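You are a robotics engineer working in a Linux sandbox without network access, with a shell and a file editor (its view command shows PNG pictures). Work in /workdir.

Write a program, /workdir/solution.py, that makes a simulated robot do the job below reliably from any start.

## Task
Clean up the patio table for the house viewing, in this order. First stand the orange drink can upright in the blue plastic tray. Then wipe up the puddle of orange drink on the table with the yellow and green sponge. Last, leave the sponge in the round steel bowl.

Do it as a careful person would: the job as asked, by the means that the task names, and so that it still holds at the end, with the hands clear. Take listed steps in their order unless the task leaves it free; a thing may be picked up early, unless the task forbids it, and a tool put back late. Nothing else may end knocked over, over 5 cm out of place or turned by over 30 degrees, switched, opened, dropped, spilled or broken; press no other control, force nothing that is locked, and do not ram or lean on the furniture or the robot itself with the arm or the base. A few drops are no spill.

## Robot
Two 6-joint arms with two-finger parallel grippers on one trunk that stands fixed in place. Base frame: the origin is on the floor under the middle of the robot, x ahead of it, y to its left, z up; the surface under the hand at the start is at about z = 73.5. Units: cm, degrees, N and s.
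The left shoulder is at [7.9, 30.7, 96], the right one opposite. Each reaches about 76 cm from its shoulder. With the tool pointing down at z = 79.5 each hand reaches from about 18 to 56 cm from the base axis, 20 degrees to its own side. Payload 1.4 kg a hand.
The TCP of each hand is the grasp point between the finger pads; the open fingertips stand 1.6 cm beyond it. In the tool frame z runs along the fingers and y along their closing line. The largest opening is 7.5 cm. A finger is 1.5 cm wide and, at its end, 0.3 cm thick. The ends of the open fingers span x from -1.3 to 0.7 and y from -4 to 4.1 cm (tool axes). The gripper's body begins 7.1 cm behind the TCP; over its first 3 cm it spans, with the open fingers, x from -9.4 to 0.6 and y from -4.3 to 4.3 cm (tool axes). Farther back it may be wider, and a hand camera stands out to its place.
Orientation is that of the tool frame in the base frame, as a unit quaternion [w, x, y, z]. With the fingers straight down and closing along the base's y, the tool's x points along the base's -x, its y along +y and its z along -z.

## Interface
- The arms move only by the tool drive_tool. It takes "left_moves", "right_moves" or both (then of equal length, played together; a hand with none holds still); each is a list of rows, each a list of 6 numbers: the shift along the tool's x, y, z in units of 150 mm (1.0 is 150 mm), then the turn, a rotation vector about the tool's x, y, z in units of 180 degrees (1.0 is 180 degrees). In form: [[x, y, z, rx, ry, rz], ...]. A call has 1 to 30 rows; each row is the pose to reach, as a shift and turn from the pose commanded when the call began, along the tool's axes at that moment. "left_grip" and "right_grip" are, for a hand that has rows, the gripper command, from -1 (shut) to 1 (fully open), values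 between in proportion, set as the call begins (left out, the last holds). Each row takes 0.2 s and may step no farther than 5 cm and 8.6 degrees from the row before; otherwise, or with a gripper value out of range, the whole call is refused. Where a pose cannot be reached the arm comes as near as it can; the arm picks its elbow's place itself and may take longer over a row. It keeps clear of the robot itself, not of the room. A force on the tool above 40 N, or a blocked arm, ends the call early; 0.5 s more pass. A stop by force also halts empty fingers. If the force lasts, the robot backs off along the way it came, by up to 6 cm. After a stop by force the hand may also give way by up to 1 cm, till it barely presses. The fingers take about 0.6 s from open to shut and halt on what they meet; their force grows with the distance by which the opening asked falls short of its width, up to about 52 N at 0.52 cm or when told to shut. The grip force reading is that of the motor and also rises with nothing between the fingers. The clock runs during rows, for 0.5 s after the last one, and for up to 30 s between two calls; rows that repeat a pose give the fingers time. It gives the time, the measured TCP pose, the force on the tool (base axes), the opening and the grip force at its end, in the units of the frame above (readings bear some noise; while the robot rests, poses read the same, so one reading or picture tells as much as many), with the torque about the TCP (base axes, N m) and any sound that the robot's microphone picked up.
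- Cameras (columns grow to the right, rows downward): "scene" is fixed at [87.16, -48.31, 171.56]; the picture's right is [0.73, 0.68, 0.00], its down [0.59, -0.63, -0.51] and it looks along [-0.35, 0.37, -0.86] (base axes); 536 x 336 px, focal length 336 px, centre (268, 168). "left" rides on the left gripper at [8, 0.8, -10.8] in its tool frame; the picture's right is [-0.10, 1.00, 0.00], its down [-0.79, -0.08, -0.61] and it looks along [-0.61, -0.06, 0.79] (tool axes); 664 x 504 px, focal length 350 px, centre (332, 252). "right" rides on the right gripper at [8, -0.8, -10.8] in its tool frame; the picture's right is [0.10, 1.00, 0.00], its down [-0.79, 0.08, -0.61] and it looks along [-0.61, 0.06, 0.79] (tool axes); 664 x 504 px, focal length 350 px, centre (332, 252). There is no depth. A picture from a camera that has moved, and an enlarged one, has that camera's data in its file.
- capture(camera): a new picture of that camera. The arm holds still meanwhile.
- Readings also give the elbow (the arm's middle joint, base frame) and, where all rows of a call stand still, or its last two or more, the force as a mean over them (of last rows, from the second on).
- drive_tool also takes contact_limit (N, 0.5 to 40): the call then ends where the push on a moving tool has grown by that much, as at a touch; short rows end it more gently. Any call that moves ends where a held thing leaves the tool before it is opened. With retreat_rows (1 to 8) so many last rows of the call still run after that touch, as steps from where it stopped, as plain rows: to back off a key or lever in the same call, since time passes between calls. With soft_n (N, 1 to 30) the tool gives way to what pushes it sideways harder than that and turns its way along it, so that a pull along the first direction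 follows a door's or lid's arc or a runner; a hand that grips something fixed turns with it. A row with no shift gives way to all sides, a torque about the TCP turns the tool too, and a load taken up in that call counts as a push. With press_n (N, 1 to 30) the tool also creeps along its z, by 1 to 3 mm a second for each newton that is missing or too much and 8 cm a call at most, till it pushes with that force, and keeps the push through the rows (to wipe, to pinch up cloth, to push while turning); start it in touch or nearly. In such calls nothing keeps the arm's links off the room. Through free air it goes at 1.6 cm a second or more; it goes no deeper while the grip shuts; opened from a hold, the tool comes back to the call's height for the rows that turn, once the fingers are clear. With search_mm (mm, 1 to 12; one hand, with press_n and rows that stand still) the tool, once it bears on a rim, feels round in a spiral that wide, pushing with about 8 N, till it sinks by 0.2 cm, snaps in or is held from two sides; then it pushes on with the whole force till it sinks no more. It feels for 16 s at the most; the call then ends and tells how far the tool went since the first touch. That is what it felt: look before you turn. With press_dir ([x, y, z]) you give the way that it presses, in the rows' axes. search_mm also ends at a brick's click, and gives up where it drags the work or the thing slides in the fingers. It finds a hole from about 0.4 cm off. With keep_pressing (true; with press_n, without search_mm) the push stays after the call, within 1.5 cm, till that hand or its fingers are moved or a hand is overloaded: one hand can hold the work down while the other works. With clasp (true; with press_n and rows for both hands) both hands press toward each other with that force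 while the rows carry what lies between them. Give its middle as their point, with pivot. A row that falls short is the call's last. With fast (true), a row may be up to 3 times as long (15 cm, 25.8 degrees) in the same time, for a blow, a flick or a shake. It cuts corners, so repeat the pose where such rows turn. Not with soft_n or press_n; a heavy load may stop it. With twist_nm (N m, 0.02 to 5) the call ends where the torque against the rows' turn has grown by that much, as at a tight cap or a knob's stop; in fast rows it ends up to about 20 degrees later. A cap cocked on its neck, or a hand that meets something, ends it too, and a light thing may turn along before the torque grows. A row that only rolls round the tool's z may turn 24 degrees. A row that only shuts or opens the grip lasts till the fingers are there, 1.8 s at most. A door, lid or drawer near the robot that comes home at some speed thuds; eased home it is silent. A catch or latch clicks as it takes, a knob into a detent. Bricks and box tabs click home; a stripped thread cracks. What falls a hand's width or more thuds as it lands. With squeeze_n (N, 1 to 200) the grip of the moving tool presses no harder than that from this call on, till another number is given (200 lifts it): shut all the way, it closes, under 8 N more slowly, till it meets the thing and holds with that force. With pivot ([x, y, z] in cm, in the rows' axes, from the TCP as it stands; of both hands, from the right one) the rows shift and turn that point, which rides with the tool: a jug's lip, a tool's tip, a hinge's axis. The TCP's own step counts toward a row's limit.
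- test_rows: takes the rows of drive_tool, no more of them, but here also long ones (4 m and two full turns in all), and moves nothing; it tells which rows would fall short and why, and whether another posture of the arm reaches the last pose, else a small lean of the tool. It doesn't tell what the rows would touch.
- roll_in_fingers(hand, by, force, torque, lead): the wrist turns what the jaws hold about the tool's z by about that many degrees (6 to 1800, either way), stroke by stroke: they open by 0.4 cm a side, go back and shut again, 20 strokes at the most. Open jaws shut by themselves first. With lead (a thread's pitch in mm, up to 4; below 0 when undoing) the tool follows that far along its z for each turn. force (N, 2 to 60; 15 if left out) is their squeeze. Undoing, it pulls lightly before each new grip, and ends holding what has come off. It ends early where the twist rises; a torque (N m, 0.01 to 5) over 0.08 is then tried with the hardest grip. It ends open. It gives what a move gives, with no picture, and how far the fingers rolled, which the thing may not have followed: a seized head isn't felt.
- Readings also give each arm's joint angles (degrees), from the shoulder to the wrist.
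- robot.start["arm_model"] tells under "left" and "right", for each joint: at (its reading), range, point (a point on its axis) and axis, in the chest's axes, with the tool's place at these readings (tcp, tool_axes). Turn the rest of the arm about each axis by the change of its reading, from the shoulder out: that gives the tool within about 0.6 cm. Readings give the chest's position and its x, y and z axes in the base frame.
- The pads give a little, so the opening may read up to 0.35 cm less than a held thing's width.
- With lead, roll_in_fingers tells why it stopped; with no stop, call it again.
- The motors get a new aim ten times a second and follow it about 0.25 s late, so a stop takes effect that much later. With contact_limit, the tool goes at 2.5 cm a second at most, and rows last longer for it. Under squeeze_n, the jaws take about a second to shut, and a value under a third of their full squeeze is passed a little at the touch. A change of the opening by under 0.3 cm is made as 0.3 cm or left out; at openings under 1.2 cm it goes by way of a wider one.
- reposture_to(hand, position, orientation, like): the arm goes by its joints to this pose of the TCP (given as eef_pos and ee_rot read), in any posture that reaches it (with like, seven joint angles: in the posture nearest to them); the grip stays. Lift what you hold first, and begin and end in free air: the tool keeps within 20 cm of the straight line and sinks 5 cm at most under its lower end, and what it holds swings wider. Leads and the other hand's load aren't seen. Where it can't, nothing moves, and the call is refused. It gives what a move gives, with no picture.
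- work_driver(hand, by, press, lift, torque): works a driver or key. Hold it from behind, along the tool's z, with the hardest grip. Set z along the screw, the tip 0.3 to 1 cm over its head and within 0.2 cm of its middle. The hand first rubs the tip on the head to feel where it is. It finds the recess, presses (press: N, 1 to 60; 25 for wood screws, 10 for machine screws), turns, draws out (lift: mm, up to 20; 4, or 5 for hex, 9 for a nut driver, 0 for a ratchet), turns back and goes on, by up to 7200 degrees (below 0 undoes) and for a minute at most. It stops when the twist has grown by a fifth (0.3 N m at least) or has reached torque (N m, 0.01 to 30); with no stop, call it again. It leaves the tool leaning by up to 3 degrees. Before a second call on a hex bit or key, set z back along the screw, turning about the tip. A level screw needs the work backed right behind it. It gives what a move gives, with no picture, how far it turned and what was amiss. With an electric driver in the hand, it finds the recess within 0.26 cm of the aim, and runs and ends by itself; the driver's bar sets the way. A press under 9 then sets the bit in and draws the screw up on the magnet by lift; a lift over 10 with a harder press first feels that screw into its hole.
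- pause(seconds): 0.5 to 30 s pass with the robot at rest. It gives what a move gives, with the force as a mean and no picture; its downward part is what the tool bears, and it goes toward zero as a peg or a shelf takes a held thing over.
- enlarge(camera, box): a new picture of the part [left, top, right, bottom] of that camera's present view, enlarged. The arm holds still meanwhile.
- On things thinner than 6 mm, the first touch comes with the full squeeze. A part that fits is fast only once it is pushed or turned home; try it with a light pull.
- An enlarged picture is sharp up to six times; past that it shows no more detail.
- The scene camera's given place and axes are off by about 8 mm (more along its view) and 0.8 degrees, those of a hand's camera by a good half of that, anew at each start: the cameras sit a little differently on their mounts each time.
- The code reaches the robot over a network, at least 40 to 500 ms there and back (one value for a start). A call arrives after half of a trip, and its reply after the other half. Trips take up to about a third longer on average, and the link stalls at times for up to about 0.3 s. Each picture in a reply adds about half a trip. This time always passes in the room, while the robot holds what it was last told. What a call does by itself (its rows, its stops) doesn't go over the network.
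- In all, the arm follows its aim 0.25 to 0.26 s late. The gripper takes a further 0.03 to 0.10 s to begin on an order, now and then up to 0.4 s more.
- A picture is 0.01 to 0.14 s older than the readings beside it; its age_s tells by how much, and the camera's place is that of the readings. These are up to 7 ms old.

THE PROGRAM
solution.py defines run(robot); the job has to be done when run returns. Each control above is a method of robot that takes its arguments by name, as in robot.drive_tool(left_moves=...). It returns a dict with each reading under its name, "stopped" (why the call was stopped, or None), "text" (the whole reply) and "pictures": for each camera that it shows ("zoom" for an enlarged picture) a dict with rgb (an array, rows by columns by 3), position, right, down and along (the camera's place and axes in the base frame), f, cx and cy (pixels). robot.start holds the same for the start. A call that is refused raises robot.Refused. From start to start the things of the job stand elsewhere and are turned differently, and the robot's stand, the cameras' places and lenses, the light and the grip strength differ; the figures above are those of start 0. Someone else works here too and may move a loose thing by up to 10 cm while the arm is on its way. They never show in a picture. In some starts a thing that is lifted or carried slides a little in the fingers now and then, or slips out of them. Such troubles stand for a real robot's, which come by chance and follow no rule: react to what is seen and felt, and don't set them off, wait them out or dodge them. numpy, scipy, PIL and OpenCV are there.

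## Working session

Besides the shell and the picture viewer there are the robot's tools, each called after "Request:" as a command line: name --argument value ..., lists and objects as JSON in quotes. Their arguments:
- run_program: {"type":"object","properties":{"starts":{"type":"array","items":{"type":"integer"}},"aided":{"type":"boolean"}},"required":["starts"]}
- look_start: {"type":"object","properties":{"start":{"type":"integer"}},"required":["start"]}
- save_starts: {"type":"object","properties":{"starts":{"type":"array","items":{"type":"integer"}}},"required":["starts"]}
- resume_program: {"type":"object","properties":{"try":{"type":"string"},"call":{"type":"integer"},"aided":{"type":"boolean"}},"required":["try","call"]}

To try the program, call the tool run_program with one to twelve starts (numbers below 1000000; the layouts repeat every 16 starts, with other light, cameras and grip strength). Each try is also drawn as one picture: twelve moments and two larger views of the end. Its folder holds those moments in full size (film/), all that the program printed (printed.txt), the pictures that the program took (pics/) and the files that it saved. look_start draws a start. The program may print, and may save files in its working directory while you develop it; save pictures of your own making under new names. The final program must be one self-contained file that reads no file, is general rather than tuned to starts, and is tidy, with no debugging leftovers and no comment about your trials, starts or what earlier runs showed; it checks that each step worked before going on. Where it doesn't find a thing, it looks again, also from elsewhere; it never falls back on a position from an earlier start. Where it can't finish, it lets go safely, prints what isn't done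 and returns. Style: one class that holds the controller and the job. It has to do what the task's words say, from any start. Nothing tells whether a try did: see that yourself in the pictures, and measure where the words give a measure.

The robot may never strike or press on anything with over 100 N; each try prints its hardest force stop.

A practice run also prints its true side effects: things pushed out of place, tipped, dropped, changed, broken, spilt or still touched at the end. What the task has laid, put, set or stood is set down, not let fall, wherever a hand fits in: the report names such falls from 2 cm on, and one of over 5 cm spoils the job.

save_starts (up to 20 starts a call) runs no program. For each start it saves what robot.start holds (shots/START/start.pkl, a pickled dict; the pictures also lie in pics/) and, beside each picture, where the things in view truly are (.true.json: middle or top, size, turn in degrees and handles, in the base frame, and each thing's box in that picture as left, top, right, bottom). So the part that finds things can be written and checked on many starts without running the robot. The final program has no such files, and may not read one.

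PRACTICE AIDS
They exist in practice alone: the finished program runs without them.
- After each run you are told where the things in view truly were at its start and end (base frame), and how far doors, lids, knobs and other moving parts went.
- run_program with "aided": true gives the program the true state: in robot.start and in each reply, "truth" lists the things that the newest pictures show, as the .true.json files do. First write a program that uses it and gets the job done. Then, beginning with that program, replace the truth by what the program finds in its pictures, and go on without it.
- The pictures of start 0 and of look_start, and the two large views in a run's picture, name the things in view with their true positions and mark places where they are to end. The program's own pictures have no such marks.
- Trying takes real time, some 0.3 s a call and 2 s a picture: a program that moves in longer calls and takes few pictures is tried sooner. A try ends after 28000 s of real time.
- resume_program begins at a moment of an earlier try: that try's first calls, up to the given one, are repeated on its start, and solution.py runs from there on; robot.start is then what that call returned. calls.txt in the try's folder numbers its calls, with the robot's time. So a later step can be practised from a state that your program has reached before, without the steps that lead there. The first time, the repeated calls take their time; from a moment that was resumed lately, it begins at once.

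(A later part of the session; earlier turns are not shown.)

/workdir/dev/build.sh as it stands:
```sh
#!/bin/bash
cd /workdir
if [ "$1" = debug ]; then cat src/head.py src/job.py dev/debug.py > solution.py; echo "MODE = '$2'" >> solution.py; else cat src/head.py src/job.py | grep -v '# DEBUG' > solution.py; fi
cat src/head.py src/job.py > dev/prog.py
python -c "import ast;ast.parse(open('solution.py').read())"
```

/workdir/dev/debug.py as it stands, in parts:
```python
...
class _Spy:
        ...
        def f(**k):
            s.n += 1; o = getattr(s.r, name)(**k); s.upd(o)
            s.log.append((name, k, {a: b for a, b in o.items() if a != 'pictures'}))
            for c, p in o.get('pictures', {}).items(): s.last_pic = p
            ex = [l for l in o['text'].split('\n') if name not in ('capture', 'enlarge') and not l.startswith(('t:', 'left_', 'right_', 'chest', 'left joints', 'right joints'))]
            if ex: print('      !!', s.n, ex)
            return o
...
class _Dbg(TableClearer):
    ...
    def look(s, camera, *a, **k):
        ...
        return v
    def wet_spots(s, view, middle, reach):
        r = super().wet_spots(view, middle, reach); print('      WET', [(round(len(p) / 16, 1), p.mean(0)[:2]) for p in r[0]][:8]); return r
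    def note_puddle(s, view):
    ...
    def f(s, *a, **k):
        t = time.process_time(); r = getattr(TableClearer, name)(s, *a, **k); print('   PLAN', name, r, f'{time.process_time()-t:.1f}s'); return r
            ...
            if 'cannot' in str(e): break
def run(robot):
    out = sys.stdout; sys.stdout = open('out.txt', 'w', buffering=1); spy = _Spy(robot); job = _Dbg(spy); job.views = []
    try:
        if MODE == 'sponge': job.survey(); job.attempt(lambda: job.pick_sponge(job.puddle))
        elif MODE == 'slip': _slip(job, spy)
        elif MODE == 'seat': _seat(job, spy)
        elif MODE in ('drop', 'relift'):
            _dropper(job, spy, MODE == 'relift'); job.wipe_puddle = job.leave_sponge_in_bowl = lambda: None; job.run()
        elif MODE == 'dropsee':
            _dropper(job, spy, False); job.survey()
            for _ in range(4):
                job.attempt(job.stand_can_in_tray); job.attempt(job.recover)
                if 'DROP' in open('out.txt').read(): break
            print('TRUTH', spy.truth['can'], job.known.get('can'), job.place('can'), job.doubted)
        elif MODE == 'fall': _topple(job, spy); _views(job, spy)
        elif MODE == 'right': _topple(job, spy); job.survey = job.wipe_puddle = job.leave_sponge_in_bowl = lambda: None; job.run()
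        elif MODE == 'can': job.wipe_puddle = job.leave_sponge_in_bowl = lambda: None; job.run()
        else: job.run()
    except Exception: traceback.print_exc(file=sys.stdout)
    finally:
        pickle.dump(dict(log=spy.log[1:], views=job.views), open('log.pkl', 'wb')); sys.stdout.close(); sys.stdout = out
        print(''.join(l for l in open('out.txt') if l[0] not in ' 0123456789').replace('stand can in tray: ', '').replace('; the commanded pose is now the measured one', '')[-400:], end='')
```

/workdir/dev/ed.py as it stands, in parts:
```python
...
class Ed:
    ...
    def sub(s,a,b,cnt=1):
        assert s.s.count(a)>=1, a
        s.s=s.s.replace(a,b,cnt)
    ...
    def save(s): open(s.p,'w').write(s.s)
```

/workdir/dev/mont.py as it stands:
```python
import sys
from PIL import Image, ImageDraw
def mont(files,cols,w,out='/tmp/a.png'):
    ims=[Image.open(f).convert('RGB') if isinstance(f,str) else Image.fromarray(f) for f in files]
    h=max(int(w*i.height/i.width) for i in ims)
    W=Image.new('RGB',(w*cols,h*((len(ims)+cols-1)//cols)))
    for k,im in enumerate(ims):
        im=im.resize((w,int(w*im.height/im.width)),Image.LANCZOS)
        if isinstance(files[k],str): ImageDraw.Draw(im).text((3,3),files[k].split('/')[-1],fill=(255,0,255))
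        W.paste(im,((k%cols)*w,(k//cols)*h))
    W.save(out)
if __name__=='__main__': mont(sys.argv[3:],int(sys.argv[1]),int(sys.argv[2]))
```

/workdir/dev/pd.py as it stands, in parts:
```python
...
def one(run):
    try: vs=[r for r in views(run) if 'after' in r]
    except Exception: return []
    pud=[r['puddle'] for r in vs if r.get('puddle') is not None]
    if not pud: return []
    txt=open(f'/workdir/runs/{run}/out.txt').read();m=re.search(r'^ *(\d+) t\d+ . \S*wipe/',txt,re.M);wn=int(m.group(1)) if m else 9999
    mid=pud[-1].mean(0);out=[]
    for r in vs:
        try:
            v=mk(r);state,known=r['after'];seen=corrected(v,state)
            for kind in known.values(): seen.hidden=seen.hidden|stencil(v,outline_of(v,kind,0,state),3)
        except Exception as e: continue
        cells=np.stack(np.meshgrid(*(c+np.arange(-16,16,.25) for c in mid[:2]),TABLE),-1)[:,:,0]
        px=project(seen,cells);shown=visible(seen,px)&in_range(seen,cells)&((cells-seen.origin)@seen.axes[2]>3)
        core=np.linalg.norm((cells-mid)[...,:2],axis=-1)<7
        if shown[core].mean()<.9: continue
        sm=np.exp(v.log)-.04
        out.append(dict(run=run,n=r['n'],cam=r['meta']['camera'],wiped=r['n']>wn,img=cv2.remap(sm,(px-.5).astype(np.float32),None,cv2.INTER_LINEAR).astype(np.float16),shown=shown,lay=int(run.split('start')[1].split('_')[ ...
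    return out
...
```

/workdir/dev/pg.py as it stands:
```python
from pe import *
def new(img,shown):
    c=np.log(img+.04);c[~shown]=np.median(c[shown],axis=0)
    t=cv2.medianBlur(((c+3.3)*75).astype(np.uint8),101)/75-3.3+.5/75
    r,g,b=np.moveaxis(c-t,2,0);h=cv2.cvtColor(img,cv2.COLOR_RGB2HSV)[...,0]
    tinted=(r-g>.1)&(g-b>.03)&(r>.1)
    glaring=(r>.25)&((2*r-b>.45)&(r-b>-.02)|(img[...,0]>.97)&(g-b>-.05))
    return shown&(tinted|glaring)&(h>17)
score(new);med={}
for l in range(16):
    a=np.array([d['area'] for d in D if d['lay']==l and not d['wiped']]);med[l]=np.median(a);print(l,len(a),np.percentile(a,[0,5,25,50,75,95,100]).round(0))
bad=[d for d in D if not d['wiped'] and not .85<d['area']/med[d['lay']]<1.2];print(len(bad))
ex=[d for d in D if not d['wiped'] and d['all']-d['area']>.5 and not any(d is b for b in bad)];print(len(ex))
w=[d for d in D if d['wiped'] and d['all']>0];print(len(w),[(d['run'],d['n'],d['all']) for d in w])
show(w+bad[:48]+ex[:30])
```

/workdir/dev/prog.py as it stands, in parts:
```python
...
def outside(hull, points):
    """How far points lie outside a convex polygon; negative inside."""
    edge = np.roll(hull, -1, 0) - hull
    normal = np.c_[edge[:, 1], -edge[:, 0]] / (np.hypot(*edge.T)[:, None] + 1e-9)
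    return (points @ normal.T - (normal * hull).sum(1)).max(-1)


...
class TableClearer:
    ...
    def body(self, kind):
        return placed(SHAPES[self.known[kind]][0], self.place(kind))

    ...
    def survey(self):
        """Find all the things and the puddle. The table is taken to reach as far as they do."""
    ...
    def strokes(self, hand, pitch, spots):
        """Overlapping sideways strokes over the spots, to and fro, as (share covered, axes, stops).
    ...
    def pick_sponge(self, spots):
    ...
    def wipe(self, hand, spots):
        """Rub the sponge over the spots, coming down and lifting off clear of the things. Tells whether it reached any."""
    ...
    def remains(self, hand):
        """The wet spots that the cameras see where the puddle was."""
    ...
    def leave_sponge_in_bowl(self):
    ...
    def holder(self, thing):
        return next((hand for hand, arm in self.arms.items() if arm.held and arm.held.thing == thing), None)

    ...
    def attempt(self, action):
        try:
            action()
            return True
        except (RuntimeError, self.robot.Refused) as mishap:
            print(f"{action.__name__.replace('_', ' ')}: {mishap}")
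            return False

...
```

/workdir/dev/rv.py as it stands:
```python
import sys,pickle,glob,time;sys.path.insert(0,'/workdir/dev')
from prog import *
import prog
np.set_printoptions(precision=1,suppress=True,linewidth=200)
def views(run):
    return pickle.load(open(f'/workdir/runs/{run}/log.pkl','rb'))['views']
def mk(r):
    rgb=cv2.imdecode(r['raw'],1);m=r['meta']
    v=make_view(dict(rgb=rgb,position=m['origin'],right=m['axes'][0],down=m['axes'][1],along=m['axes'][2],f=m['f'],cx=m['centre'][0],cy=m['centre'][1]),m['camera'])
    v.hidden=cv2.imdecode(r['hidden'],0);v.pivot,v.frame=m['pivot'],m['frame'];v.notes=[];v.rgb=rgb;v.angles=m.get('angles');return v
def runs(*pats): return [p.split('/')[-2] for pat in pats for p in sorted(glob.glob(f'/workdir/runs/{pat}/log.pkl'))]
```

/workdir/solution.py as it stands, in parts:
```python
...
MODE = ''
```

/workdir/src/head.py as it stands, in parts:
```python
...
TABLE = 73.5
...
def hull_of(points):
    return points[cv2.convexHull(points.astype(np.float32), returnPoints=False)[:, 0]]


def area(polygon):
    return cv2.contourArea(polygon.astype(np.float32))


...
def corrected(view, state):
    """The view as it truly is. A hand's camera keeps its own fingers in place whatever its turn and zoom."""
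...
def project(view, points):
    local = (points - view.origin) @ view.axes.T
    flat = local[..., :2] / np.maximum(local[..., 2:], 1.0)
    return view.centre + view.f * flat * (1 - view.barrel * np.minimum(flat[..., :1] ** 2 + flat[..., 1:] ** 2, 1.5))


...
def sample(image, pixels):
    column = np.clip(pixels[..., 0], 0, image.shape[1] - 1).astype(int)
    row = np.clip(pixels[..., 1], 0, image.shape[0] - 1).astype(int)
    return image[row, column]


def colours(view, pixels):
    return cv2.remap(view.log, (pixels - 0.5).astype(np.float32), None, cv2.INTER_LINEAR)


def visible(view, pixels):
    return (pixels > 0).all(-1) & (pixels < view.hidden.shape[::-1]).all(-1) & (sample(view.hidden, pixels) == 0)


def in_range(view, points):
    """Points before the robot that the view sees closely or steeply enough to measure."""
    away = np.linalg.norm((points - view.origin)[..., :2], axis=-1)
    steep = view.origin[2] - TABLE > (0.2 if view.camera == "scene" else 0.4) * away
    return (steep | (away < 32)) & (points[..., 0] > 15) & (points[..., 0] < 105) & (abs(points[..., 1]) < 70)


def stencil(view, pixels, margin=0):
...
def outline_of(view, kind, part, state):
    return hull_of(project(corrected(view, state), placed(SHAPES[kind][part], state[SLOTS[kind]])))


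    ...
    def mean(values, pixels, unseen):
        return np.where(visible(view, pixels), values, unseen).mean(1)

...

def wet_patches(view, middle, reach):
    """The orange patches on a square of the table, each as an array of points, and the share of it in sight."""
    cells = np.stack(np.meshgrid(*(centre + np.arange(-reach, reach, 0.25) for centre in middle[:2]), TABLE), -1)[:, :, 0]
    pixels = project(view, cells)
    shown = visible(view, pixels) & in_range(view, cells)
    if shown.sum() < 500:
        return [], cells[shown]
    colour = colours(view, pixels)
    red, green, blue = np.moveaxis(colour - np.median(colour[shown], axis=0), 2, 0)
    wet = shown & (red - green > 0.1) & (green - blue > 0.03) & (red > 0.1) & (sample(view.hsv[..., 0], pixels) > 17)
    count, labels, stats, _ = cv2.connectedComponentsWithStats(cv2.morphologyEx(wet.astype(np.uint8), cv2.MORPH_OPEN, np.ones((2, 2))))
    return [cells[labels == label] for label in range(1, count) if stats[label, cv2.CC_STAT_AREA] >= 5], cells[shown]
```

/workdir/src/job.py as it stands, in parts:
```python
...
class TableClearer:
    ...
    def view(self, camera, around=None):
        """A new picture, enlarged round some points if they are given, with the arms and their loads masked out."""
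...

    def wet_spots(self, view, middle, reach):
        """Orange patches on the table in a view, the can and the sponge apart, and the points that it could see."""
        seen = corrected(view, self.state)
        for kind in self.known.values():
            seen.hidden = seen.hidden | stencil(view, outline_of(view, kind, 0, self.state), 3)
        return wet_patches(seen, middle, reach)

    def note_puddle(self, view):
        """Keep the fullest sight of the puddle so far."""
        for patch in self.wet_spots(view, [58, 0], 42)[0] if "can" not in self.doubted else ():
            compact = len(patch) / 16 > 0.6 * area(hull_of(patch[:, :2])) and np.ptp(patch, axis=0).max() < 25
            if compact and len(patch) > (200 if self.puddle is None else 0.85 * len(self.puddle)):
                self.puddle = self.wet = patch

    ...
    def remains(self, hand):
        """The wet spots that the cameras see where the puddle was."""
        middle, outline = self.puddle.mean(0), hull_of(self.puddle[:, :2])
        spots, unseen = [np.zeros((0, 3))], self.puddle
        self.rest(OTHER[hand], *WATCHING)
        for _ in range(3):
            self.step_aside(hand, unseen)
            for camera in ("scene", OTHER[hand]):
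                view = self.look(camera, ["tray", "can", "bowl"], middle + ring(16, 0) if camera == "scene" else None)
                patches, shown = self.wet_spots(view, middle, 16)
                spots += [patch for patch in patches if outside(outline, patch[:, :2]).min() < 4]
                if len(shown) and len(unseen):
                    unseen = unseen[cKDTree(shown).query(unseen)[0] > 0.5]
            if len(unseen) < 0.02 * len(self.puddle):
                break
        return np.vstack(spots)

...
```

View /tmp/a.png

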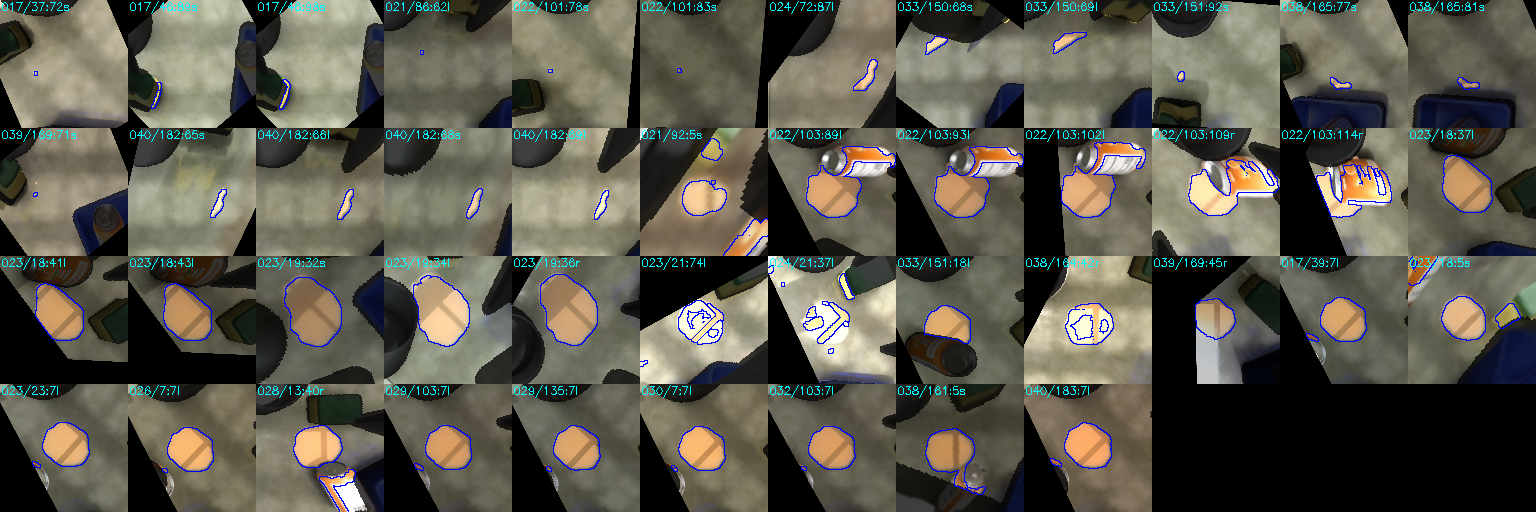

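```bash
cd /workdir/dev; cp ../src/head.py head_v5.py; cp ../src/job.py job_v5.py; cat ed.py; cat > e_.py <<'EOF'
s=open('/workdir/src/head.py').read()
i=s.index('def wet_patches')
s=s[:i]+'''def wet_patches(view, middle, reach):
    """The wet patches on a square of the table, each as an array of points, and the points of the square in sight.

    The drink is brighter than the table round it, and orange unless the sun has burnt its colour out.
    """
    cells = np.stack(np.meshgrid(*(centre + np.arange(-reach, reach, 0.25) for centre in middle[:2]), TABLE), -1)[:, :, 0]
    pixels = project(view, cells)
    shown = visible(view, pixels) & in_range(view, cells)
    if shown.sum() < 500:
        return [], cells[shown]
    colour = colours(view, pixels)
    colour[~shown] = np.median(colour[shown], axis=0)
    table = cv2.medianBlur(np.rint((colour + 3.3) * 75).astype(np.uint8), 101) / 75 - 3.3
    red, green, blue = np.moveaxis(colour - table, 2, 0)
    orange = (red > 0.1) & (red - green > 0.1) & (green - blue > 0.03) & (sample(view.hsv[..., 0], pixels) > 17)
    pale = (red > 0.25) & (green - blue > -0.05) & ((red - blue > np.maximum(0.45 - red, -0.02)) | (colour[..., 0] > 0.01))
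    wet = cv2.morphologyEx((shown & (orange | pale)).astype(np.uint8), cv2.MORPH_OPEN, np.ones((2, 2)))
    count, labels, stats, _ = cv2.connectedComponentsWithStats(wet)
    return [cells[labels == label] for label in range(1, count) if stats[label, cv2.CC_STAT_AREA] >= 5], cells[shown]
'''
open('/workdir/src/head.py','w').write(s)
EOF
python e_.py; ./build.sh debug
cat > ph.py <<'EOF'
# whole-table puddle search on logged views and saved shots
from rv import *
from multiprocessing import Pool
import re
from mont import mont
def one(run):
    try: vs=[r for r in views(run) if 'after' in r]
    except Exception: return []
    pud=[r['puddle'] for r in vs if r.get('puddle') is not None]
    if not pud: return []
    txt=open(f'/workdir/runs/{run}/out.txt').read();m=re.search(r'^ *(\d+) t\d+ . \S*wipe/',txt,re.M);wn=int(m.group(1)) if m else 9999
    noted={int(n) for n in re.findall(r'^ *(\d+) LOOK[^\n]*\n(?:      REL[^\n]*\n)*[^\n]*\n      WET',txt,re.M)}
    mid=pud[-1].mean(0);out=[]
    for k,r in enumerate(vs):
        if r['n']>wn or not (r['n'] in noted or k<8): continue
        v=mk(r);state,known=r['after'];seen=corrected(v,state)
        if 'can' not in known: continue
        for kind in known.values(): seen.hidden=seen.hidden|stencil(v,outline_of(v,kind,0,state),3)
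        t=time.process_time();ps=wet_patches(seen,[58,0],42)[0];t=time.process_time()-t
        for p in ps:
            if len(p)>200:
                px=project(seen,p);c=colours(seen,px[None])[0];x0,y0=np.maximum(px.min(0)-20,0).astype(int);x1,y1=(px.max(0)+20).astype(int)
                im=v.rgb.copy();cv2.polylines(im,[hull_of(px).astype(np.int32)],True,(0,0,255))
                out.append(dict(run=run,n=r['n'],cam=v.camera,noted=r['n'] in noted,a=len(p)/16,comp=len(p)/16/area(hull_of(p[:,:2])),ptp=np.ptp(p,axis=0).max(),at=p.mean(0)[:2],true=np.linalg.norm(p.mean(0)-mid)<7,col=np.median(c,0),t=t,im=cv2.resize(im[y0:y1,x0:x1],(128,128))))
    return out
if __name__=='__main__':
    cv2.setNumThreads(1)
    with Pool(2) as p: R=sum(p.map(one,runs('02[1-9]*','03*','04*'),1),[])
    pickle.dump(R,open('/tmp/ph.pkl','wb'))
    ok=[r for r in R if r['comp']>.6 and r['ptp']<25];f=sorted([r for r in ok if not r['true']],key=lambda r:-r['a'])
    print(len(R),len(ok),len(f),sum(r['noted'] for r in f),'t',np.mean([r['t'] for r in R]),'true rejected',sum(r['true'] for r in R)-sum(r['true'] for r in ok))
    for r in f[:72]: cv2.putText(r['im'],f"{r['a']:.0f} {r['at'].round()}{'*'*r['noted']}",(1,10),0,.36,(255,0,255))
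    mont([r['im'] for r in f[:72]],12,128)
EOF
OMP_NUM_THREADS=1 python ph.py
```

```text
import re
class Ed:
    def __init__(s,p): s.p=p; s.s=open(p).read()
    def sub(s,a,b,cnt=1):
        assert s.s.count(a)>=1, a
        s.s=s.s.replace(a,b,cnt)
    def _find(s,name):
        m=re.search(r'^    (@staticmethod\n    )?def '+name+r'\(self.*?(?=^    def \w+\(self|^    @static|^    # ---|^def |\Z)',s.s,re.S|re.M) or re.search(r'^    @staticmethod\n    def '+name+r'\(.*?(?=^    def \w+\(self|^    @static|^    # ---|^def |\Z)',s.s,re.S|re.M); assert m,name
        return m
    def func(s,name,new):
        m=s._find(name); s.s=s.s[:m.start()]+(new.strip('\n')+'\n\n' if new else '')+s.s[m.end():]
    def after(s,name,new):
        m=s._find(name); s.s=s.s[:m.end()]+new.strip('\n')+'\n\n'+s.s[m.end():]
    def top(s,name,new):
        m=re.search(r'^def '+name+r'\(.*?(?=^def |^# |^[A-Za-z]|\Z)',s.s,re.S|re.M); assert m,name
        s.s=s.s[:m.start()]+(new.strip('\n')+'\n\n\n' if new else '')+s.s[m.end():]
    def save(s): open(s.p,'w').write(s.s)
1043 1027 271 171 t 0.029235100349951998 true rejected 1
```

View /tmp/a.png

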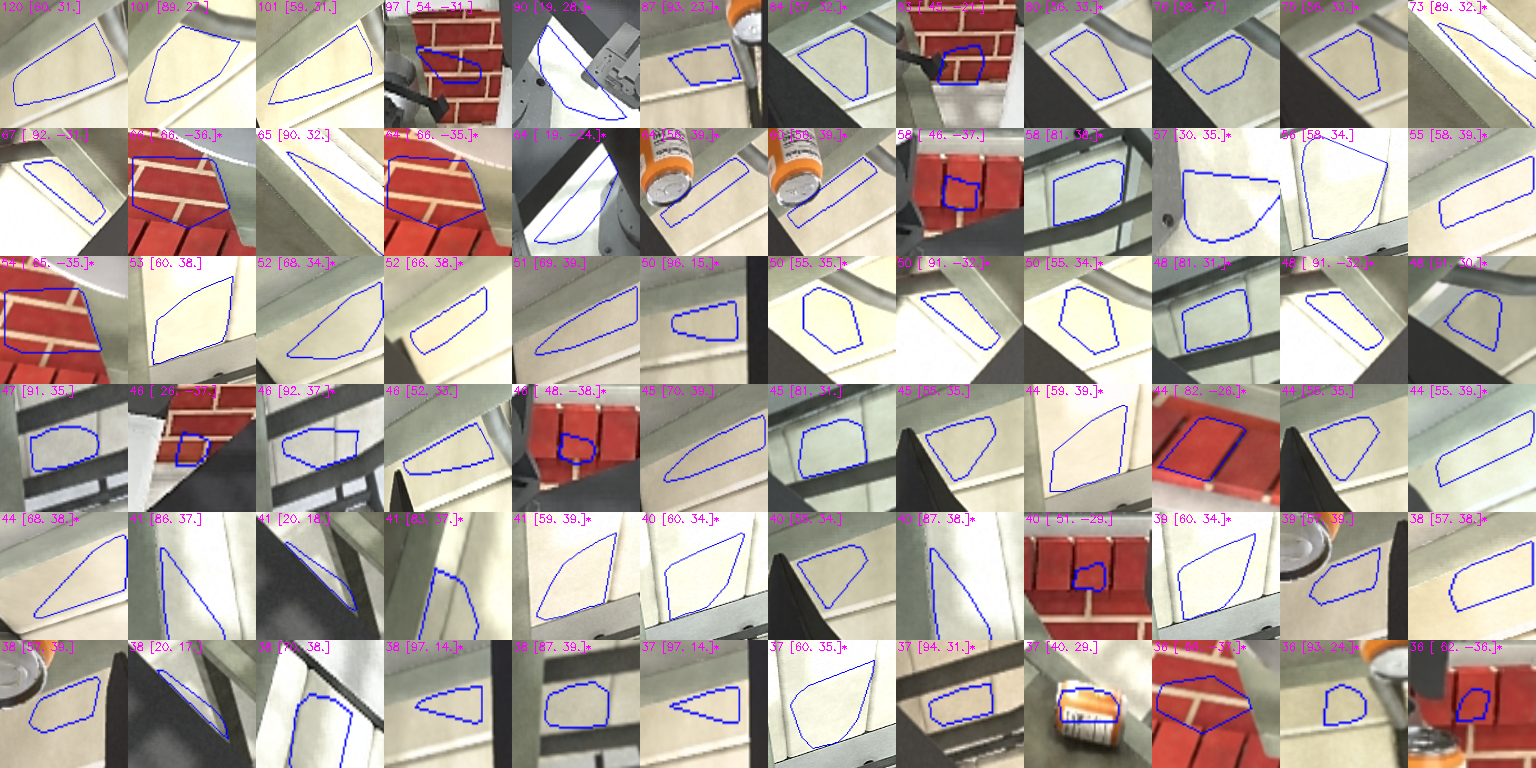

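```bash
cd /workdir/dev; cat > e_.py <<'EOF'
s=open('/workdir/src/head.py').read()
i=s.index('def wet_patches')
s=s[:i]+'''def wet_patches(view, middle, reach, tint):
    """The wet patches on a square of the table, each as an array of points, and the points of the square in sight.

    The drink is brighter than the table round it, and orange unless the sun has burnt its colour out.
    Tint is the share of a patch that has to be plainly orange.
    """
    cells = np.stack(np.meshgrid(*(centre + np.arange(-reach, reach, 0.25) for centre in middle[:2]), TABLE), -1)[:, :, 0]
    pixels = project(view, cells)
    shown = visible(view, pixels) & in_range(view, cells)
    if shown.sum() < 500:
        return [], cells[shown]
    colour, (hue, sat, _) = colours(view, pixels), sample(view.hsv, pixels).transpose(2, 0, 1)
    colour[~shown] = np.median(colour[shown], axis=0)
    table = cv2.medianBlur(np.rint((colour + 3.3) * 75).astype(np.uint8), 101) / 75 - 3.3
    red, green, blue = (colour - table).transpose(2, 0, 1)
    orange = (red > 0.1) & (red - green > 0.1) & (green - blue > 0.03)
    pale = (red > 0.25) & (green - blue > -0.05) & ((red - blue > np.maximum(0.45 - red, -0.02)) | (colour[..., 0] > 0.01))
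    wet = shown & (orange | pale) & ((hue > 17) | (sat < 0.1))
    count, labels = cv2.connectedComponents(cv2.morphologyEx(wet.astype(np.uint8), cv2.MORPH_OPEN, np.ones((2, 2))))
    patches = (labels == label for label in range(1, count))
    return [cells[patch] for patch in patches if patch.sum() >= 5 and orange[patch].mean() >= tint], cells[shown]
'''
open('/workdir/src/head.py','w').write(s)
from ed import Ed
e=Ed('/workdir/src/job.py')
e.sub('def wet_spots(self, view, middle, reach):','def wet_spots(self, view, middle, reach, tint=0.0):')
e.sub('"""Orange patches on the table in a view,','"""Wet patches on the table in a view,')
e.sub('wet_patches(seen, middle, reach)','wet_patches(seen, middle, reach, tint)')
e.sub('self.wet_spots(view, [58, 0], 42)[0]','self.wet_spots(view, [58, 0], 42, tint=0.08)[0]')
e.save()
e=Ed('debug.py');e.sub('def wet_spots(s, view, middle, reach):','def wet_spots(s, view, middle, reach, tint=0.0):');e.sub('super().wet_spots(view, middle, reach)','super().wet_spots(view, middle, reach, tint)');e.save()
e=Ed('ph.py');e.sub('[58,0],42)','[58,0],42,.08)');e.save()
EOF
python e_.py; ./build.sh debug; OMP_NUM_THREADS=1 python ph.py; grep -n "wet_spots\|wet_patches" fake.py
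```

```text
750 747 5 3 t 0.027922962616000056 true rejected 1
```

View /tmp/a.png

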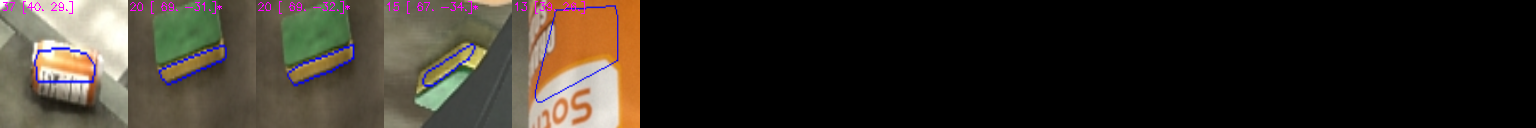

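```bash
cd /workdir/dev; cat > e_.py <<'EOF'
from ed import Ed
e=Ed('/workdir/src/job.py')
e.sub('(200 if self.puddle is None','(400 if self.puddle is None')
e.sub('patch[:, :2]).min() < 4]','patch[:, :2]).min() < 5]')
e.save()
e=Ed('debug.py')
e.sub("""    out = sys.stdout; sys.stdout = open('out.txt', 'w', buffering=1); spy = _Spy(robot); job""","""    out = sys.stdout; sys.stdout = open('out.txt', 'w', buffering=1); spy = _Spy(robot)
    if len(spy.start.get('pictures', {})) < 3: spy.start = {**spy.pause(seconds=0.5), 'pictures': {c: spy.capture(camera=c)['pictures'][c] for c in ('scene', 'left', 'right')}}
    job""")
e.save()
EOF
python e_.py; ./build.sh debug
```

```text
(no output)
```

Request:
resume_program --try "038_start165" --call 37 --aided true

```text
start 165: the program ran to its end; ended at 233 s after 72 calls; force stops 0; side effects: none; picture: runs/041_start165/film.png
truly, at the start (base frame, cm): drink can middle [42.3, 29.8, 79.3], turned -179.0 degrees; blue plastic tray middle [65.8, 34.2, 76.2], turned 5.0 degrees; sponge middle [67.7, 1.9, 75.1]; dog bowl middle [56.5, -10.1, 76.2], turned -133.0 degrees; drink can ring pull middle [42.4, 29.2, 84.9], turned to -0.0 degrees (shut 0.0, open 100.0)
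truly, at the end (base frame, cm): drink can middle [59.9, 28.1, 79.6], turned 179.0 degrees; blue plastic tray middle [60.3, 27.7, 76.2], turned 5.0 degrees; sponge middle [55.8, -9.1, 75.5]; dog bowl middle [56.6, -10.0, 76.2], turned -134.0 degrees; drink can ring pull middle [59.9, 27.5, 85.3], turned to -0.0 degrees (shut 0.0, open 100.0)
truly, parts that move: drink can ring pull turns from 0 (shut) to 100 (open) degrees: -0 at the start, -0 to -0 on the way, -0 at the end
```

```bash
cd /workdir; grep -E "WET|PUD|PLAN|^[a-zA-Z]| wipe|/wipe/" runs/041_start165/out.txt | cut -c1-150 | tail -45; grep -h "tray" runs/038_start165/printed.txt | head -3
```

```text
      WET [(89.3, array([60.2, 11.8]))]
      PUD 89
      WET [(67.6, array([58.7, 12.2]))]
      PUD 89
   PLAN plan_sponge ('left', 45) 0.9s
 14 t104 l wipe_puddle/pick_sponge/inspect/travel at [51.6 14.6 93.6] err [-0.  -0.   0.1] dq [-0.1  0.1 -0.5  0.4  0.1  0.1] g 7.49 0.1 Fz -2.8
      WET [(91.4, array([59.3, 12.3]))]
      PUD 91
   PLAN plan_sponge ('left', 35) 0.6s
 20 t117 l wipe_puddle/pick_sponge/drag_sponge/set_fingers at [61.2  4.4 83.5] err [-0.3  0.2 -0.3] dq [ 0.  -0.2  0.6  0.2 -0.  -0. ] g 2.69 0.1 Fz 2
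 21 t119 l wipe_puddle/pick_sponge/drag_sponge/slide at [66.1  2.  80.4] err [0.2 0.1 0.3] dq [ 0.1 -0.5  0.6 -0.8 -0.  -0. ] g 2.38 0.1 Fz 1.1 held [
 22 t122 l wipe_puddle/pick_sponge/drag_sponge/slide at [65.5  2.  77.3] err [-0.4  0.  -0.4] dq [-0.1 -0.1  0.7  0.2  0.  -0.1] g 2.38 0.0 Fz 4.2 hel
 23 t124 l wipe_puddle/pick_sponge/drag_sponge/slide at [62.4  4.8 77.5] err [-0.1 -0.  -0.2] dq [-0.   0.2  0.1 -0.3  0.1  0. ] g 2.38 0.1 Fz 2.1 hel
 24 t126 l wipe_puddle/pick_sponge/drag_sponge/slide at [58.8  7.8 77.5] err [-0.2  0.2 -0.2] dq [-0.  -0.   0.3  0.2  0.3  0.1] g 2.38 0.1 Fz 1.6 hel
 25 t128 l wipe_puddle/pick_sponge/drag_sponge/slide at [59.2  7.7 82.1] err [0.2 0.  0. ] dq [ 0.1  0.3 -0.7  0.4  0.1  0.1] g 2.38 0.1 Fz -1.4 held 
 26 t130 l wipe_puddle/pick_sponge/drag_sponge/set_fingers at [59.2  7.7 82.1] err [0.2 0.  0. ] dq [ 0.1  0.3 -0.7  0.4  0.1  0.1] g 7.49 0.1 Fz -1.7
 27 t134 l wipe_puddle/pick_sponge/inspect/travel at [52.1 11.  91.5] err [ 0.2 -0.   0. ] dq [ 0.1  0.7 -1.4  0.7 -0.1 -0. ] g 7.49 0.0 Fz -1.9
   PLAN plan_sponge ('left', 40) 0.6s
 29 t142 l wipe_puddle/pick_sponge/close_in/travel at [54.8  9.5 82.3] err [-0.2  0.2 -0.4] dq [ 0.1  0.3 -0.1  0.6  0.  -0. ] g 7.49 0.0 Fz -0.5
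 31 t145 l wipe_puddle/pick_sponge/slide at [58.7  7.8 78.9] err [ 0.4 -0.2  0.3] dq [-0.   0.1 -0.6 -0.4  0.1 -0.1] g 7.49 0.0 Fz 1.5
 32 t146 l wipe_puddle/pick_sponge/settle at [58.6  7.9 78.9] err [ 0.4 -0.1  0.3] dq [ 0.   0.1 -0.5 -0.5  0.   0.1] g 7.49 0.1 Fz 0.8
 33 t148 l wipe_puddle/pick_sponge/settle at [58.3  8.  78.5] err [ 0.1 -0.  -0.1] dq [-0.   0.1  0.1 -0.4  0.   0.1] g 7.49 0.0 Fz 0.4
 35 t150 l wipe_puddle/pick_sponge/slide at [58.2  8.  78.2] err [-0.2  0.1 -0.1] dq [ 0.1  0.   0.1  0.4 -0.  -0. ] g 7.49 0.0 Fz 1.5
 36 t152 l wipe_puddle/pick_sponge/slide at [60.2  7.1 75.9] err [-0.2  0.   0.1] dq [-0.  -0.1 -0.3  1.  -0.  -0. ] g 7.49 0.0 Fz 1.3
 38 t155 l wipe_puddle/pick_sponge/take/set_fingers at [60.2  7.1 75.9] err [-0.2  0.  -0.1] dq [-0.1 -0.  -0.2  1.  -0.  -0.1] g 5.14 5.1 Fz 1.8
 39 t156 l wipe_puddle/pick_sponge/take at [60.2  7.1 75.9] err [-0.2  0.  -0. ] dq [-0.1 -0.1 -0.1  0.8  0.  -0. ] g 5.14 5.0 Fz 1.7
 40 t158 l wipe_puddle/pick_sponge/take/slide at [60.3  7.1 78.3] err [-0.1  0.  -0.2] dq [-0.   0.2 -0.1  0.3  0.   0. ] g 4.83 5.2 Fz -0.8 held [ 1.
 41 t163 l wipe_puddle/wipe/travel at [58.9  5.5 78.1] err [-0.2 -0.  -0.2] dq [-0.1 -0.4  1.  -0.5 -0.3  0.2] g 4.83 4.9 Fz 0.9 held [ 1.3  0.5 -0.9]
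 42 t165 l wipe_puddle/wipe/slide at [59.2  5.5 75.9] err [ 0.  -0.1  0.1] dq [ 0.  -0.2  0.2 -0.3 -0.3  0.3] g 4.87 5.4 Fz 2.2 held [ 1.2  0.4 -0.7] 
 43 t166 l wipe_puddle/wipe/slide at [59.2  5.5 75.3] err [ 0.1 -0.  -0.1] dq [-0.  -0.   0.4 -0.8  0.   0.1] g 4.87 6.3 Fz 6.9 held [ 1.2  0.4 -0.2] 
 44 t168 l wipe_puddle/wipe/slide at [59.2  5.5 75.3] err [ 0.1 -0.  -0.1] dq [-0.  -0.1  0.7 -1.   0.1  0.2] g 4.87 6.2 Fz 7.0 held [ 1.2  0.4 -0.2] 
 45 t171 l wipe_puddle/wipe/slide at [55.2 13.6 75.4] err [ 0.1 -0.  -0. ] dq [-0.1  0.1  0.1 -0.4  0.3 -0. ] g 4.87 6.5 Fz 2.4 held [ 1.4 -0.1 -0.3] 
 46 t174 l wipe_puddle/wipe/slide at [59.1  5.5 75.4] err [-0.  -0.1 -0. ] dq [-0.  -0.2  0.4 -0.5 -0.2  0.2] g 4.87 5.9 Fz 6.7 held [ 1.4  0.7 -0.3] 
 47 t176 l wipe_puddle/wipe/slide at [61.6  8.2 75.4] err [ 0.   0.3 -0. ] dq [ 0.2 -0.   0.1  0.1  0.4  0.1] g 4.87 5.9 Fz 5.2 held [ 1.1  0.1 -0.3] 
 48 t178 l wipe_puddle/wipe/slide at [58.4 14.3 75.4] err [-0.1  0.1 -0.1] dq [-0.1 -0.   0.2  0.1  0.5 -0.3] g 4.87 6.6 Fz 2.3 held [ 1.4 -0.2 -0.3] 
 49 t180 l wipe_puddle/wipe/slide at [61.7  7.7 75.4] err [ 0.  -0.3  0. ] dq [-0.1  0.  -0.1 -0.3 -0.3  0.2] g 4.87 6.1 Fz 5.2 held [ 1.2  0.7 -0.3] 
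 50 t182 l wipe_puddle/wipe/slide at [63.2 12.4 75.4] err [-0.   0.3 -0. ] dq [ 0.2 -0.4  0.9 -0.5  0.2 -0.1] g 4.87 6.9 Fz 4.5 held [ 1.1 -0.1 -0.3] 
 51 t184 l wipe_puddle/wipe/slide at [62.1 14.  75.3] err [-0.2  0.2 -0.1] dq [ 0.  -0.7  1.7 -1.2  0.4 -0.2] g 4.87 6.5 Fz 2.6 held [ 1.3 -0.1 -0.2] 
 52 t186 l wipe_puddle/wipe/slide at [63.  12.  75.4] err [-0.1 -0.1  0. ] dq [ 0.  -0.5  1.  -0.4 -0.6  0.2] g 4.87 6.0 Fz 5.3 held [ 1.3  0.6 -0.3] 
 53 t188 l wipe_puddle/wipe/slide at [63.  12.2 75.3] err [-0.2  0.1 -0.1] dq [ 0.  -0.2  0.5  0.1  0.   0.2] g 4.87 6.4 Fz 4.5 held [ 1.3  0.5 -0.2] 
 54 t189 l wipe_puddle/wipe/slide at [63.  12.3 77.8] err [-0.2  0.2 -0.5] dq [ 0.1  0.7 -0.6  0.7  0.1  0.1] g 4.83 5.3 Fz -1.8 held [ 1.1  0.3 -1. ]
 56 t197 l wipe_puddle/remains/step_aside/travel at [49.7  6.3 78.2] err [-0.3  0.2 -0.2] dq [ 0.1 -0.1  0.2  0.6 -0.  -0.1] g 4.83 5.5 Fz 2.1 held [ 
      WET []
      WET []
   PLAN set_down -0.18763669015618234 0.0s
```

View /workdir/runs/041_start165/film.png

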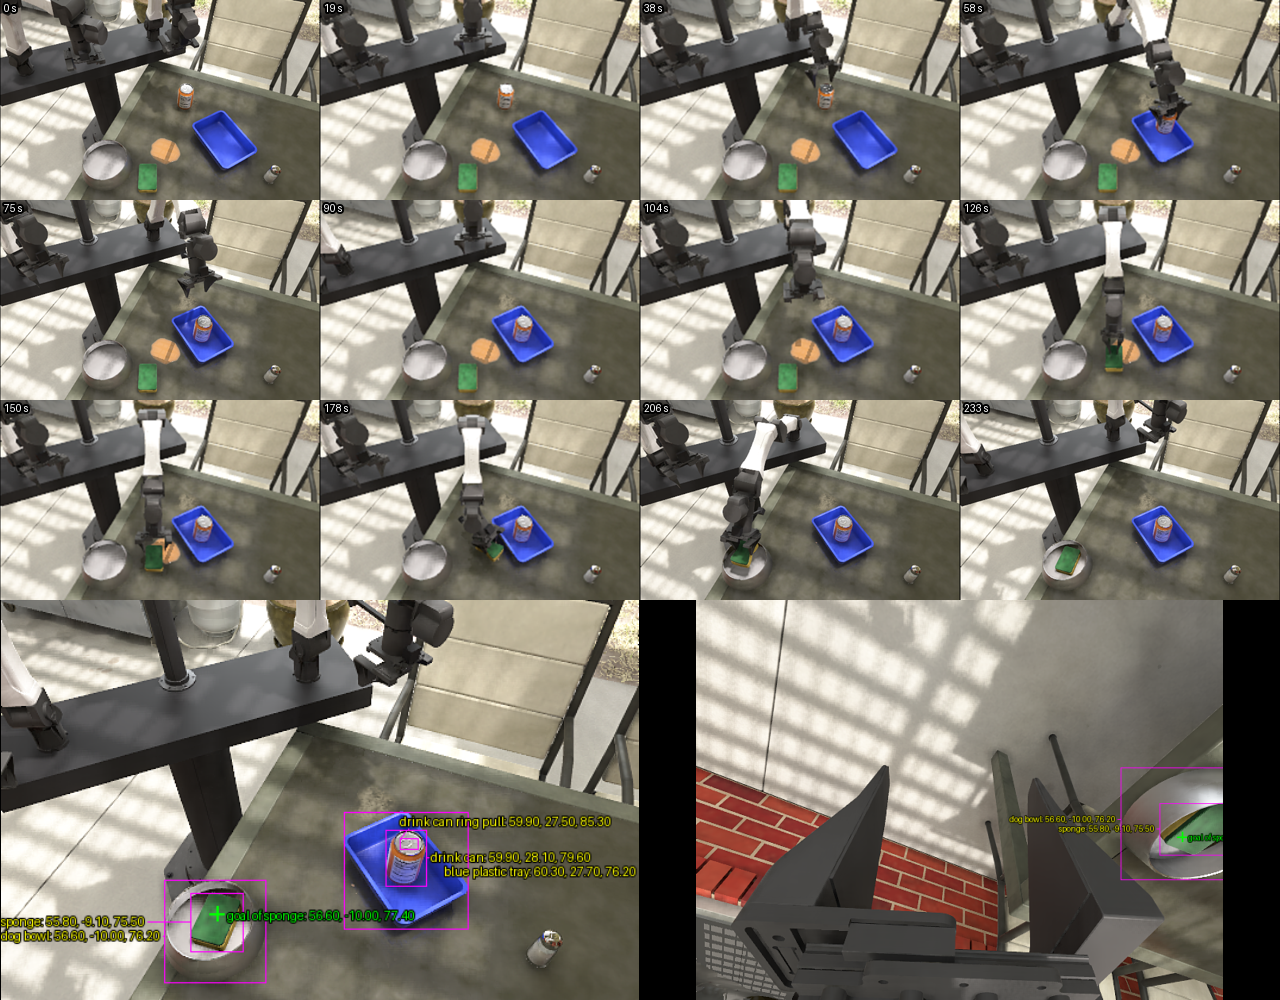

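```bash
cd /workdir/dev; cat > e_.py <<'EOF'
from ed import Ed
e=Ed('debug.py')
e.sub("def run(robot):\n    out =","""def _snug(job, spy):
    job.survey()
    for step in (job.stand_can_in_tray, lambda: job.pick_sponge(job.puddle)):
        for _ in range(4):
            if job.attempt(step): break
            job.attempt(job.recover)
    hand = job.holder('sponge'); job.regrip = lambda *a: None; job.wipe(hand, job.puddle)
    for thing in ('tray', 'bowl'):
        job.remains(hand); body = job.body(thing); base = hull_of(body[body[:, 2] < TABLE + 1][:, :2])
        cells = np.stack(np.meshgrid(np.arange(20, 90, .25), np.arange(-60, 60, .25), TABLE), -1).reshape(-1, 3); o = outside(base, cells[:, :2]); cells = cells[(o > 0.5) & (o < 3)]
        near = cells[np.linalg.norm(cells - job.puddle.mean(0), axis=1).argmin()]; spots = cells[np.linalg.norm(cells - near, axis=1) < 4.5]
        for job.passes in (1, 2, 3):
            t0 = spy.truth[thing].copy(); share = job.strokes(hand, job.arms[hand].held.pitch, spots)[0]; done = job.attempt(lambda: job.wipe(hand, spots)); job.look('scene')
            print('SNUG', thing, job.passes, f'{share:.2f}', done, (spy.truth[thing] - t0)[:3], spy.truth['can'][4])
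    job.leave_sponge_in_bowl()
def run(robot):
    out =""")
e.sub("        elif MODE == 'slip'","        elif MODE == 'snug': _snug(job, spy)\n        elif MODE == 'slip'")
e.save()
EOF
python e_.py; ./build.sh debug snug
```

```text
(no output)
```

Request:
run_program --starts '[182,150,72,151]' --aided true

```text
start 182: the program ran to its end; ended at 247 s after 141 calls; force stops 0; side effects: none; picture: runs/042_start182/film.png
truly, at the start (base frame, cm): drink can middle [51.4, 4.1, 79.3], turned -105.0 degrees; blue plastic tray middle [66.5, 16.6, 76.2], turned 95.0 degrees; sponge middle [53.6, -25.8, 75.1]; dog bowl middle [37.0, -26.0, 76.2], turned 180.0 degrees; drink can ring pull middle [52.0, 3.9, 84.9], turned to -0.0 degrees (shut 0.0, open 100.0)
truly, at the end (base frame, cm): drink can middle [65.7, 16.8, 79.6], turned -89.0 degrees; blue plastic tray middle [66.5, 16.6, 76.2], turned 95.0 degrees; sponge middle [36.4, -25.8, 75.5]; dog bowl middle [36.7, -26.9, 76.2], turned 177.0 degrees; drink can ring pull middle [66.2, 16.8, 85.3], turned to -0.0 degrees (shut 0.0, open 100.0)
truly, parts that move: drink can ring pull turns from 0 (shut) to 100 (open) degrees: -0 at the start, -0 to -0 on the way, -0 at the end
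SNUG tray 1 0.00 True [0. 0. 0.] 0.0
SNUG tray 2 0.00 True [0. 0. 0.] 0.0
SNUG tray 3 0.00 True [0. 0. 0.] 0.0
SNUG bowl 1 0.78 True [0. 0. 0.] 0.0
SNUG bowl 2 0.97 True [  -0.2   -0.1 -359. ] 0.0
SNUG bowl 3 1.00 True [ -0.2  -0.8 356. ] 0.0

start 150: the program ran to its end; ended at 292 s after 157 calls; force stops 0; side effects: none; picture: runs/042_start150/film.png
truly, at the start (base frame, cm): drink can middle [51.4, 4.1, 79.3], turned -105.0 degrees; blue plastic tray middle [66.5, 16.6, 76.2], turned 95.0 degrees; sponge middle [53.6, -25.8, 75.1]; dog bowl middle [37.0, -26.0, 76.2], turned 180.0 degrees; drink can ring pull middle [52.0, 3.9, 84.9], turned to -0.0 degrees (shut 0.0, open 100.0)
truly, at the end (base frame, cm): drink can middle [65.7, 16.6, 79.6], turned -94.0 degrees; blue plastic tray middle [66.5, 16.6, 76.2], turned 95.0 degrees; sponge middle [37.4, -25.6, 75.5]; dog bowl middle [37.0, -26.0, 76.2], turned 180.0 degrees; drink can ring pull middle [66.3, 16.5, 85.3], turned to -0.0 degrees (shut 0.0, open 100.0)
truly, parts that move: drink can ring pull turns from 0 (shut) to 100 (open) degrees: -0 at the start, -0 to -0 on the way, -0 at the end
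the can has been moved
SNUG tray 1 0.00 True [0. 0. 0.] 0.0
SNUG tray 2 0.00 True [0. 0. 0.] 0.0
SNUG tray 3 0.00 True [0. 0. 0.] 0.0
SNUG bowl 1 0.76 True [0. 0. 0.] 0.0
SNUG bowl 2 0.94 True [0. 0. 0.] 0.0
SNUG bowl 3 1.00 True [0. 0. 0.] 0.0

start 72: the program ran to its end; ended at 281 s after 143 calls; force stops 0; side effects: none; picture: runs/042_start72/film.png
truly, at the start (base frame, cm): drink can middle [49.5, 12.1, 79.3], turned -89.0 degrees; blue plastic tray middle [75.7, 8.2, 76.2], turned 143.0 degrees; sponge middle [68.0, -31.7, 75.1]; dog bowl middle [41.4, -26.8, 76.2], turned 177.0 degrees; drink can ring pull middle [50.1, 12.1, 84.9], turned to -0.0 degrees (shut 0.0, open 100.0)
truly, at the end (base frame, cm): drink can middle [73.5, 9.0, 79.6], turned -83.0 degrees; blue plastic tray middle [75.7, 8.2, 76.2], turned 143.0 degrees; sponge middle [41.0, -26.0, 75.5]; dog bowl middle [40.8, -26.8, 76.2], turned -180.0 degrees
truly, parts that move: drink can ring pull turns from 0 (shut) to 100 (open) degrees: -0 at the start, -0 to -0 on the way, -0 at the end
SNUG tray 1 0.00 True [0. 0. 0.] 0.0
SNUG tray 2 0.00 True [0. 0. 0.] 0.0
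SNUG tray 3 0.00 True [0. 0. 0.] 0.0
SNUG bowl 1 0.75 True [0. 0. 0.] 0.0
SNUG bowl 2 0.96 True [0. 0. 0.] 0.0
SNUG bowl 3 1.00 True [  -0.6    0.  -357. ] 0.0

start 151: the program ran to its end; ended at 372 s after 186 calls; force stops 0; side effects: none; picture: runs/042_start151/film.png
truly, at the start (base frame, cm): drink can middle [37.3, 31.5, 79.3], turned -43.0 degrees; blue plastic tray middle [57.6, 55.5, 76.2], turned 61.0 degrees; sponge middle [74.4, 26.6, 75.1]; dog bowl middle [47.9, 5.2, 76.2], turned 54.0 degrees; drink can ring pull middle [37.7, 31.9, 84.9], turned to -0.0 degrees (shut 0.0, open 100.0)
truly, at the end (base frame, cm): drink can middle [57.3, 55.2, 79.6], turned -18.0 degrees; blue plastic tray middle [58.0, 55.8, 76.2], turned 63.0 degrees; sponge middle [47.5, 4.6, 75.5]; dog bowl middle [46.6, 4.0, 76.2], turned 63.0 degrees
truly, parts that move: drink can ring pull turns from 0 (shut) to 100 (open) degrees: -0 at the start, -0 to -0 on the way, -0 at the end
SNUG tray 1 0.01 True [0. 0. 0.] 0.0
SNUG tray 2 0.15 True [0. 0. 0.] 0.0
SNUG tray 3 0.59 True [0.4 0.3 2. ] 0.0
SNUG bowl 1 0.69 True [-0.2 -0.2  1. ] 0.0
SNUG bowl 2 0.95 True [-1.1 -1.   8. ] 0.0
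SNUG bowl 3 1.00 True [0. 0. 0.] 0.0
```

```bash
cd /workdir; for s in 182 150 72 151; do echo "== $s"; grep -E "WET|PUD" runs/042_start$s/out.txt | cut -c1-100 | tr -s ' ' | tr '\n' ';' | cut -c1-700; echo; done; python dev/mont.py 2 700 $(for s in 182 150 72 151; do ls runs/042_start$s/film/11_*; done)
```

```text
== 182
 WET [(7.9, array([ 20.7, -32.8])), (3.5, array([ 19.9, -20.4])), (43.6, array([49.1, -9. ])), ; PUD 43; WET [(96.4, array([52.6, -7.1]))]; PUD 96; WET [(93.8, array([51.5, -8. ]))]; PUD 93; WET [(80.9, array([52.5, -8.4]))]; PUD 80; WET []; WET [(0.4, array([ 63.8, -19.1]))]; WET []; WET [];

== 150
 PUD None; WET [(95.8, array([54.9, -4.5]))]; PUD 95; WET [(96.1, array([51. , -8.4]))]; PUD 96; WET [(92.9, array([51.8, -9. ]))]; PUD 92; WET []; WET []; WET []; WET [];

== 72
 PUD None; WET [(44.6, array([ 50.9, -13.9]))]; PUD 44; WET [(92.4, array([ 55.2, -12.8]))]; PUD 92; WET [(92.1, array([ 56. , -12.4]))]; PUD 92; WET []; WET []; WET []; WET [];

== 151
 WET [(98.6, array([55.4, 25.2]))]; PUD 98; WET [(2.6, array([ 66.8, -26.4])), (91.1, array([52.8, 26.5]))]; PUD 91; WET [(94.5, array([53.1, 26.4]))]; PUD 94; WET [(1.6, array([ 82.8, -16.2])), (91.5, array([52.8, 26.3]))]; PUD 91; WET []; WET []; WET []; WET [];
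```

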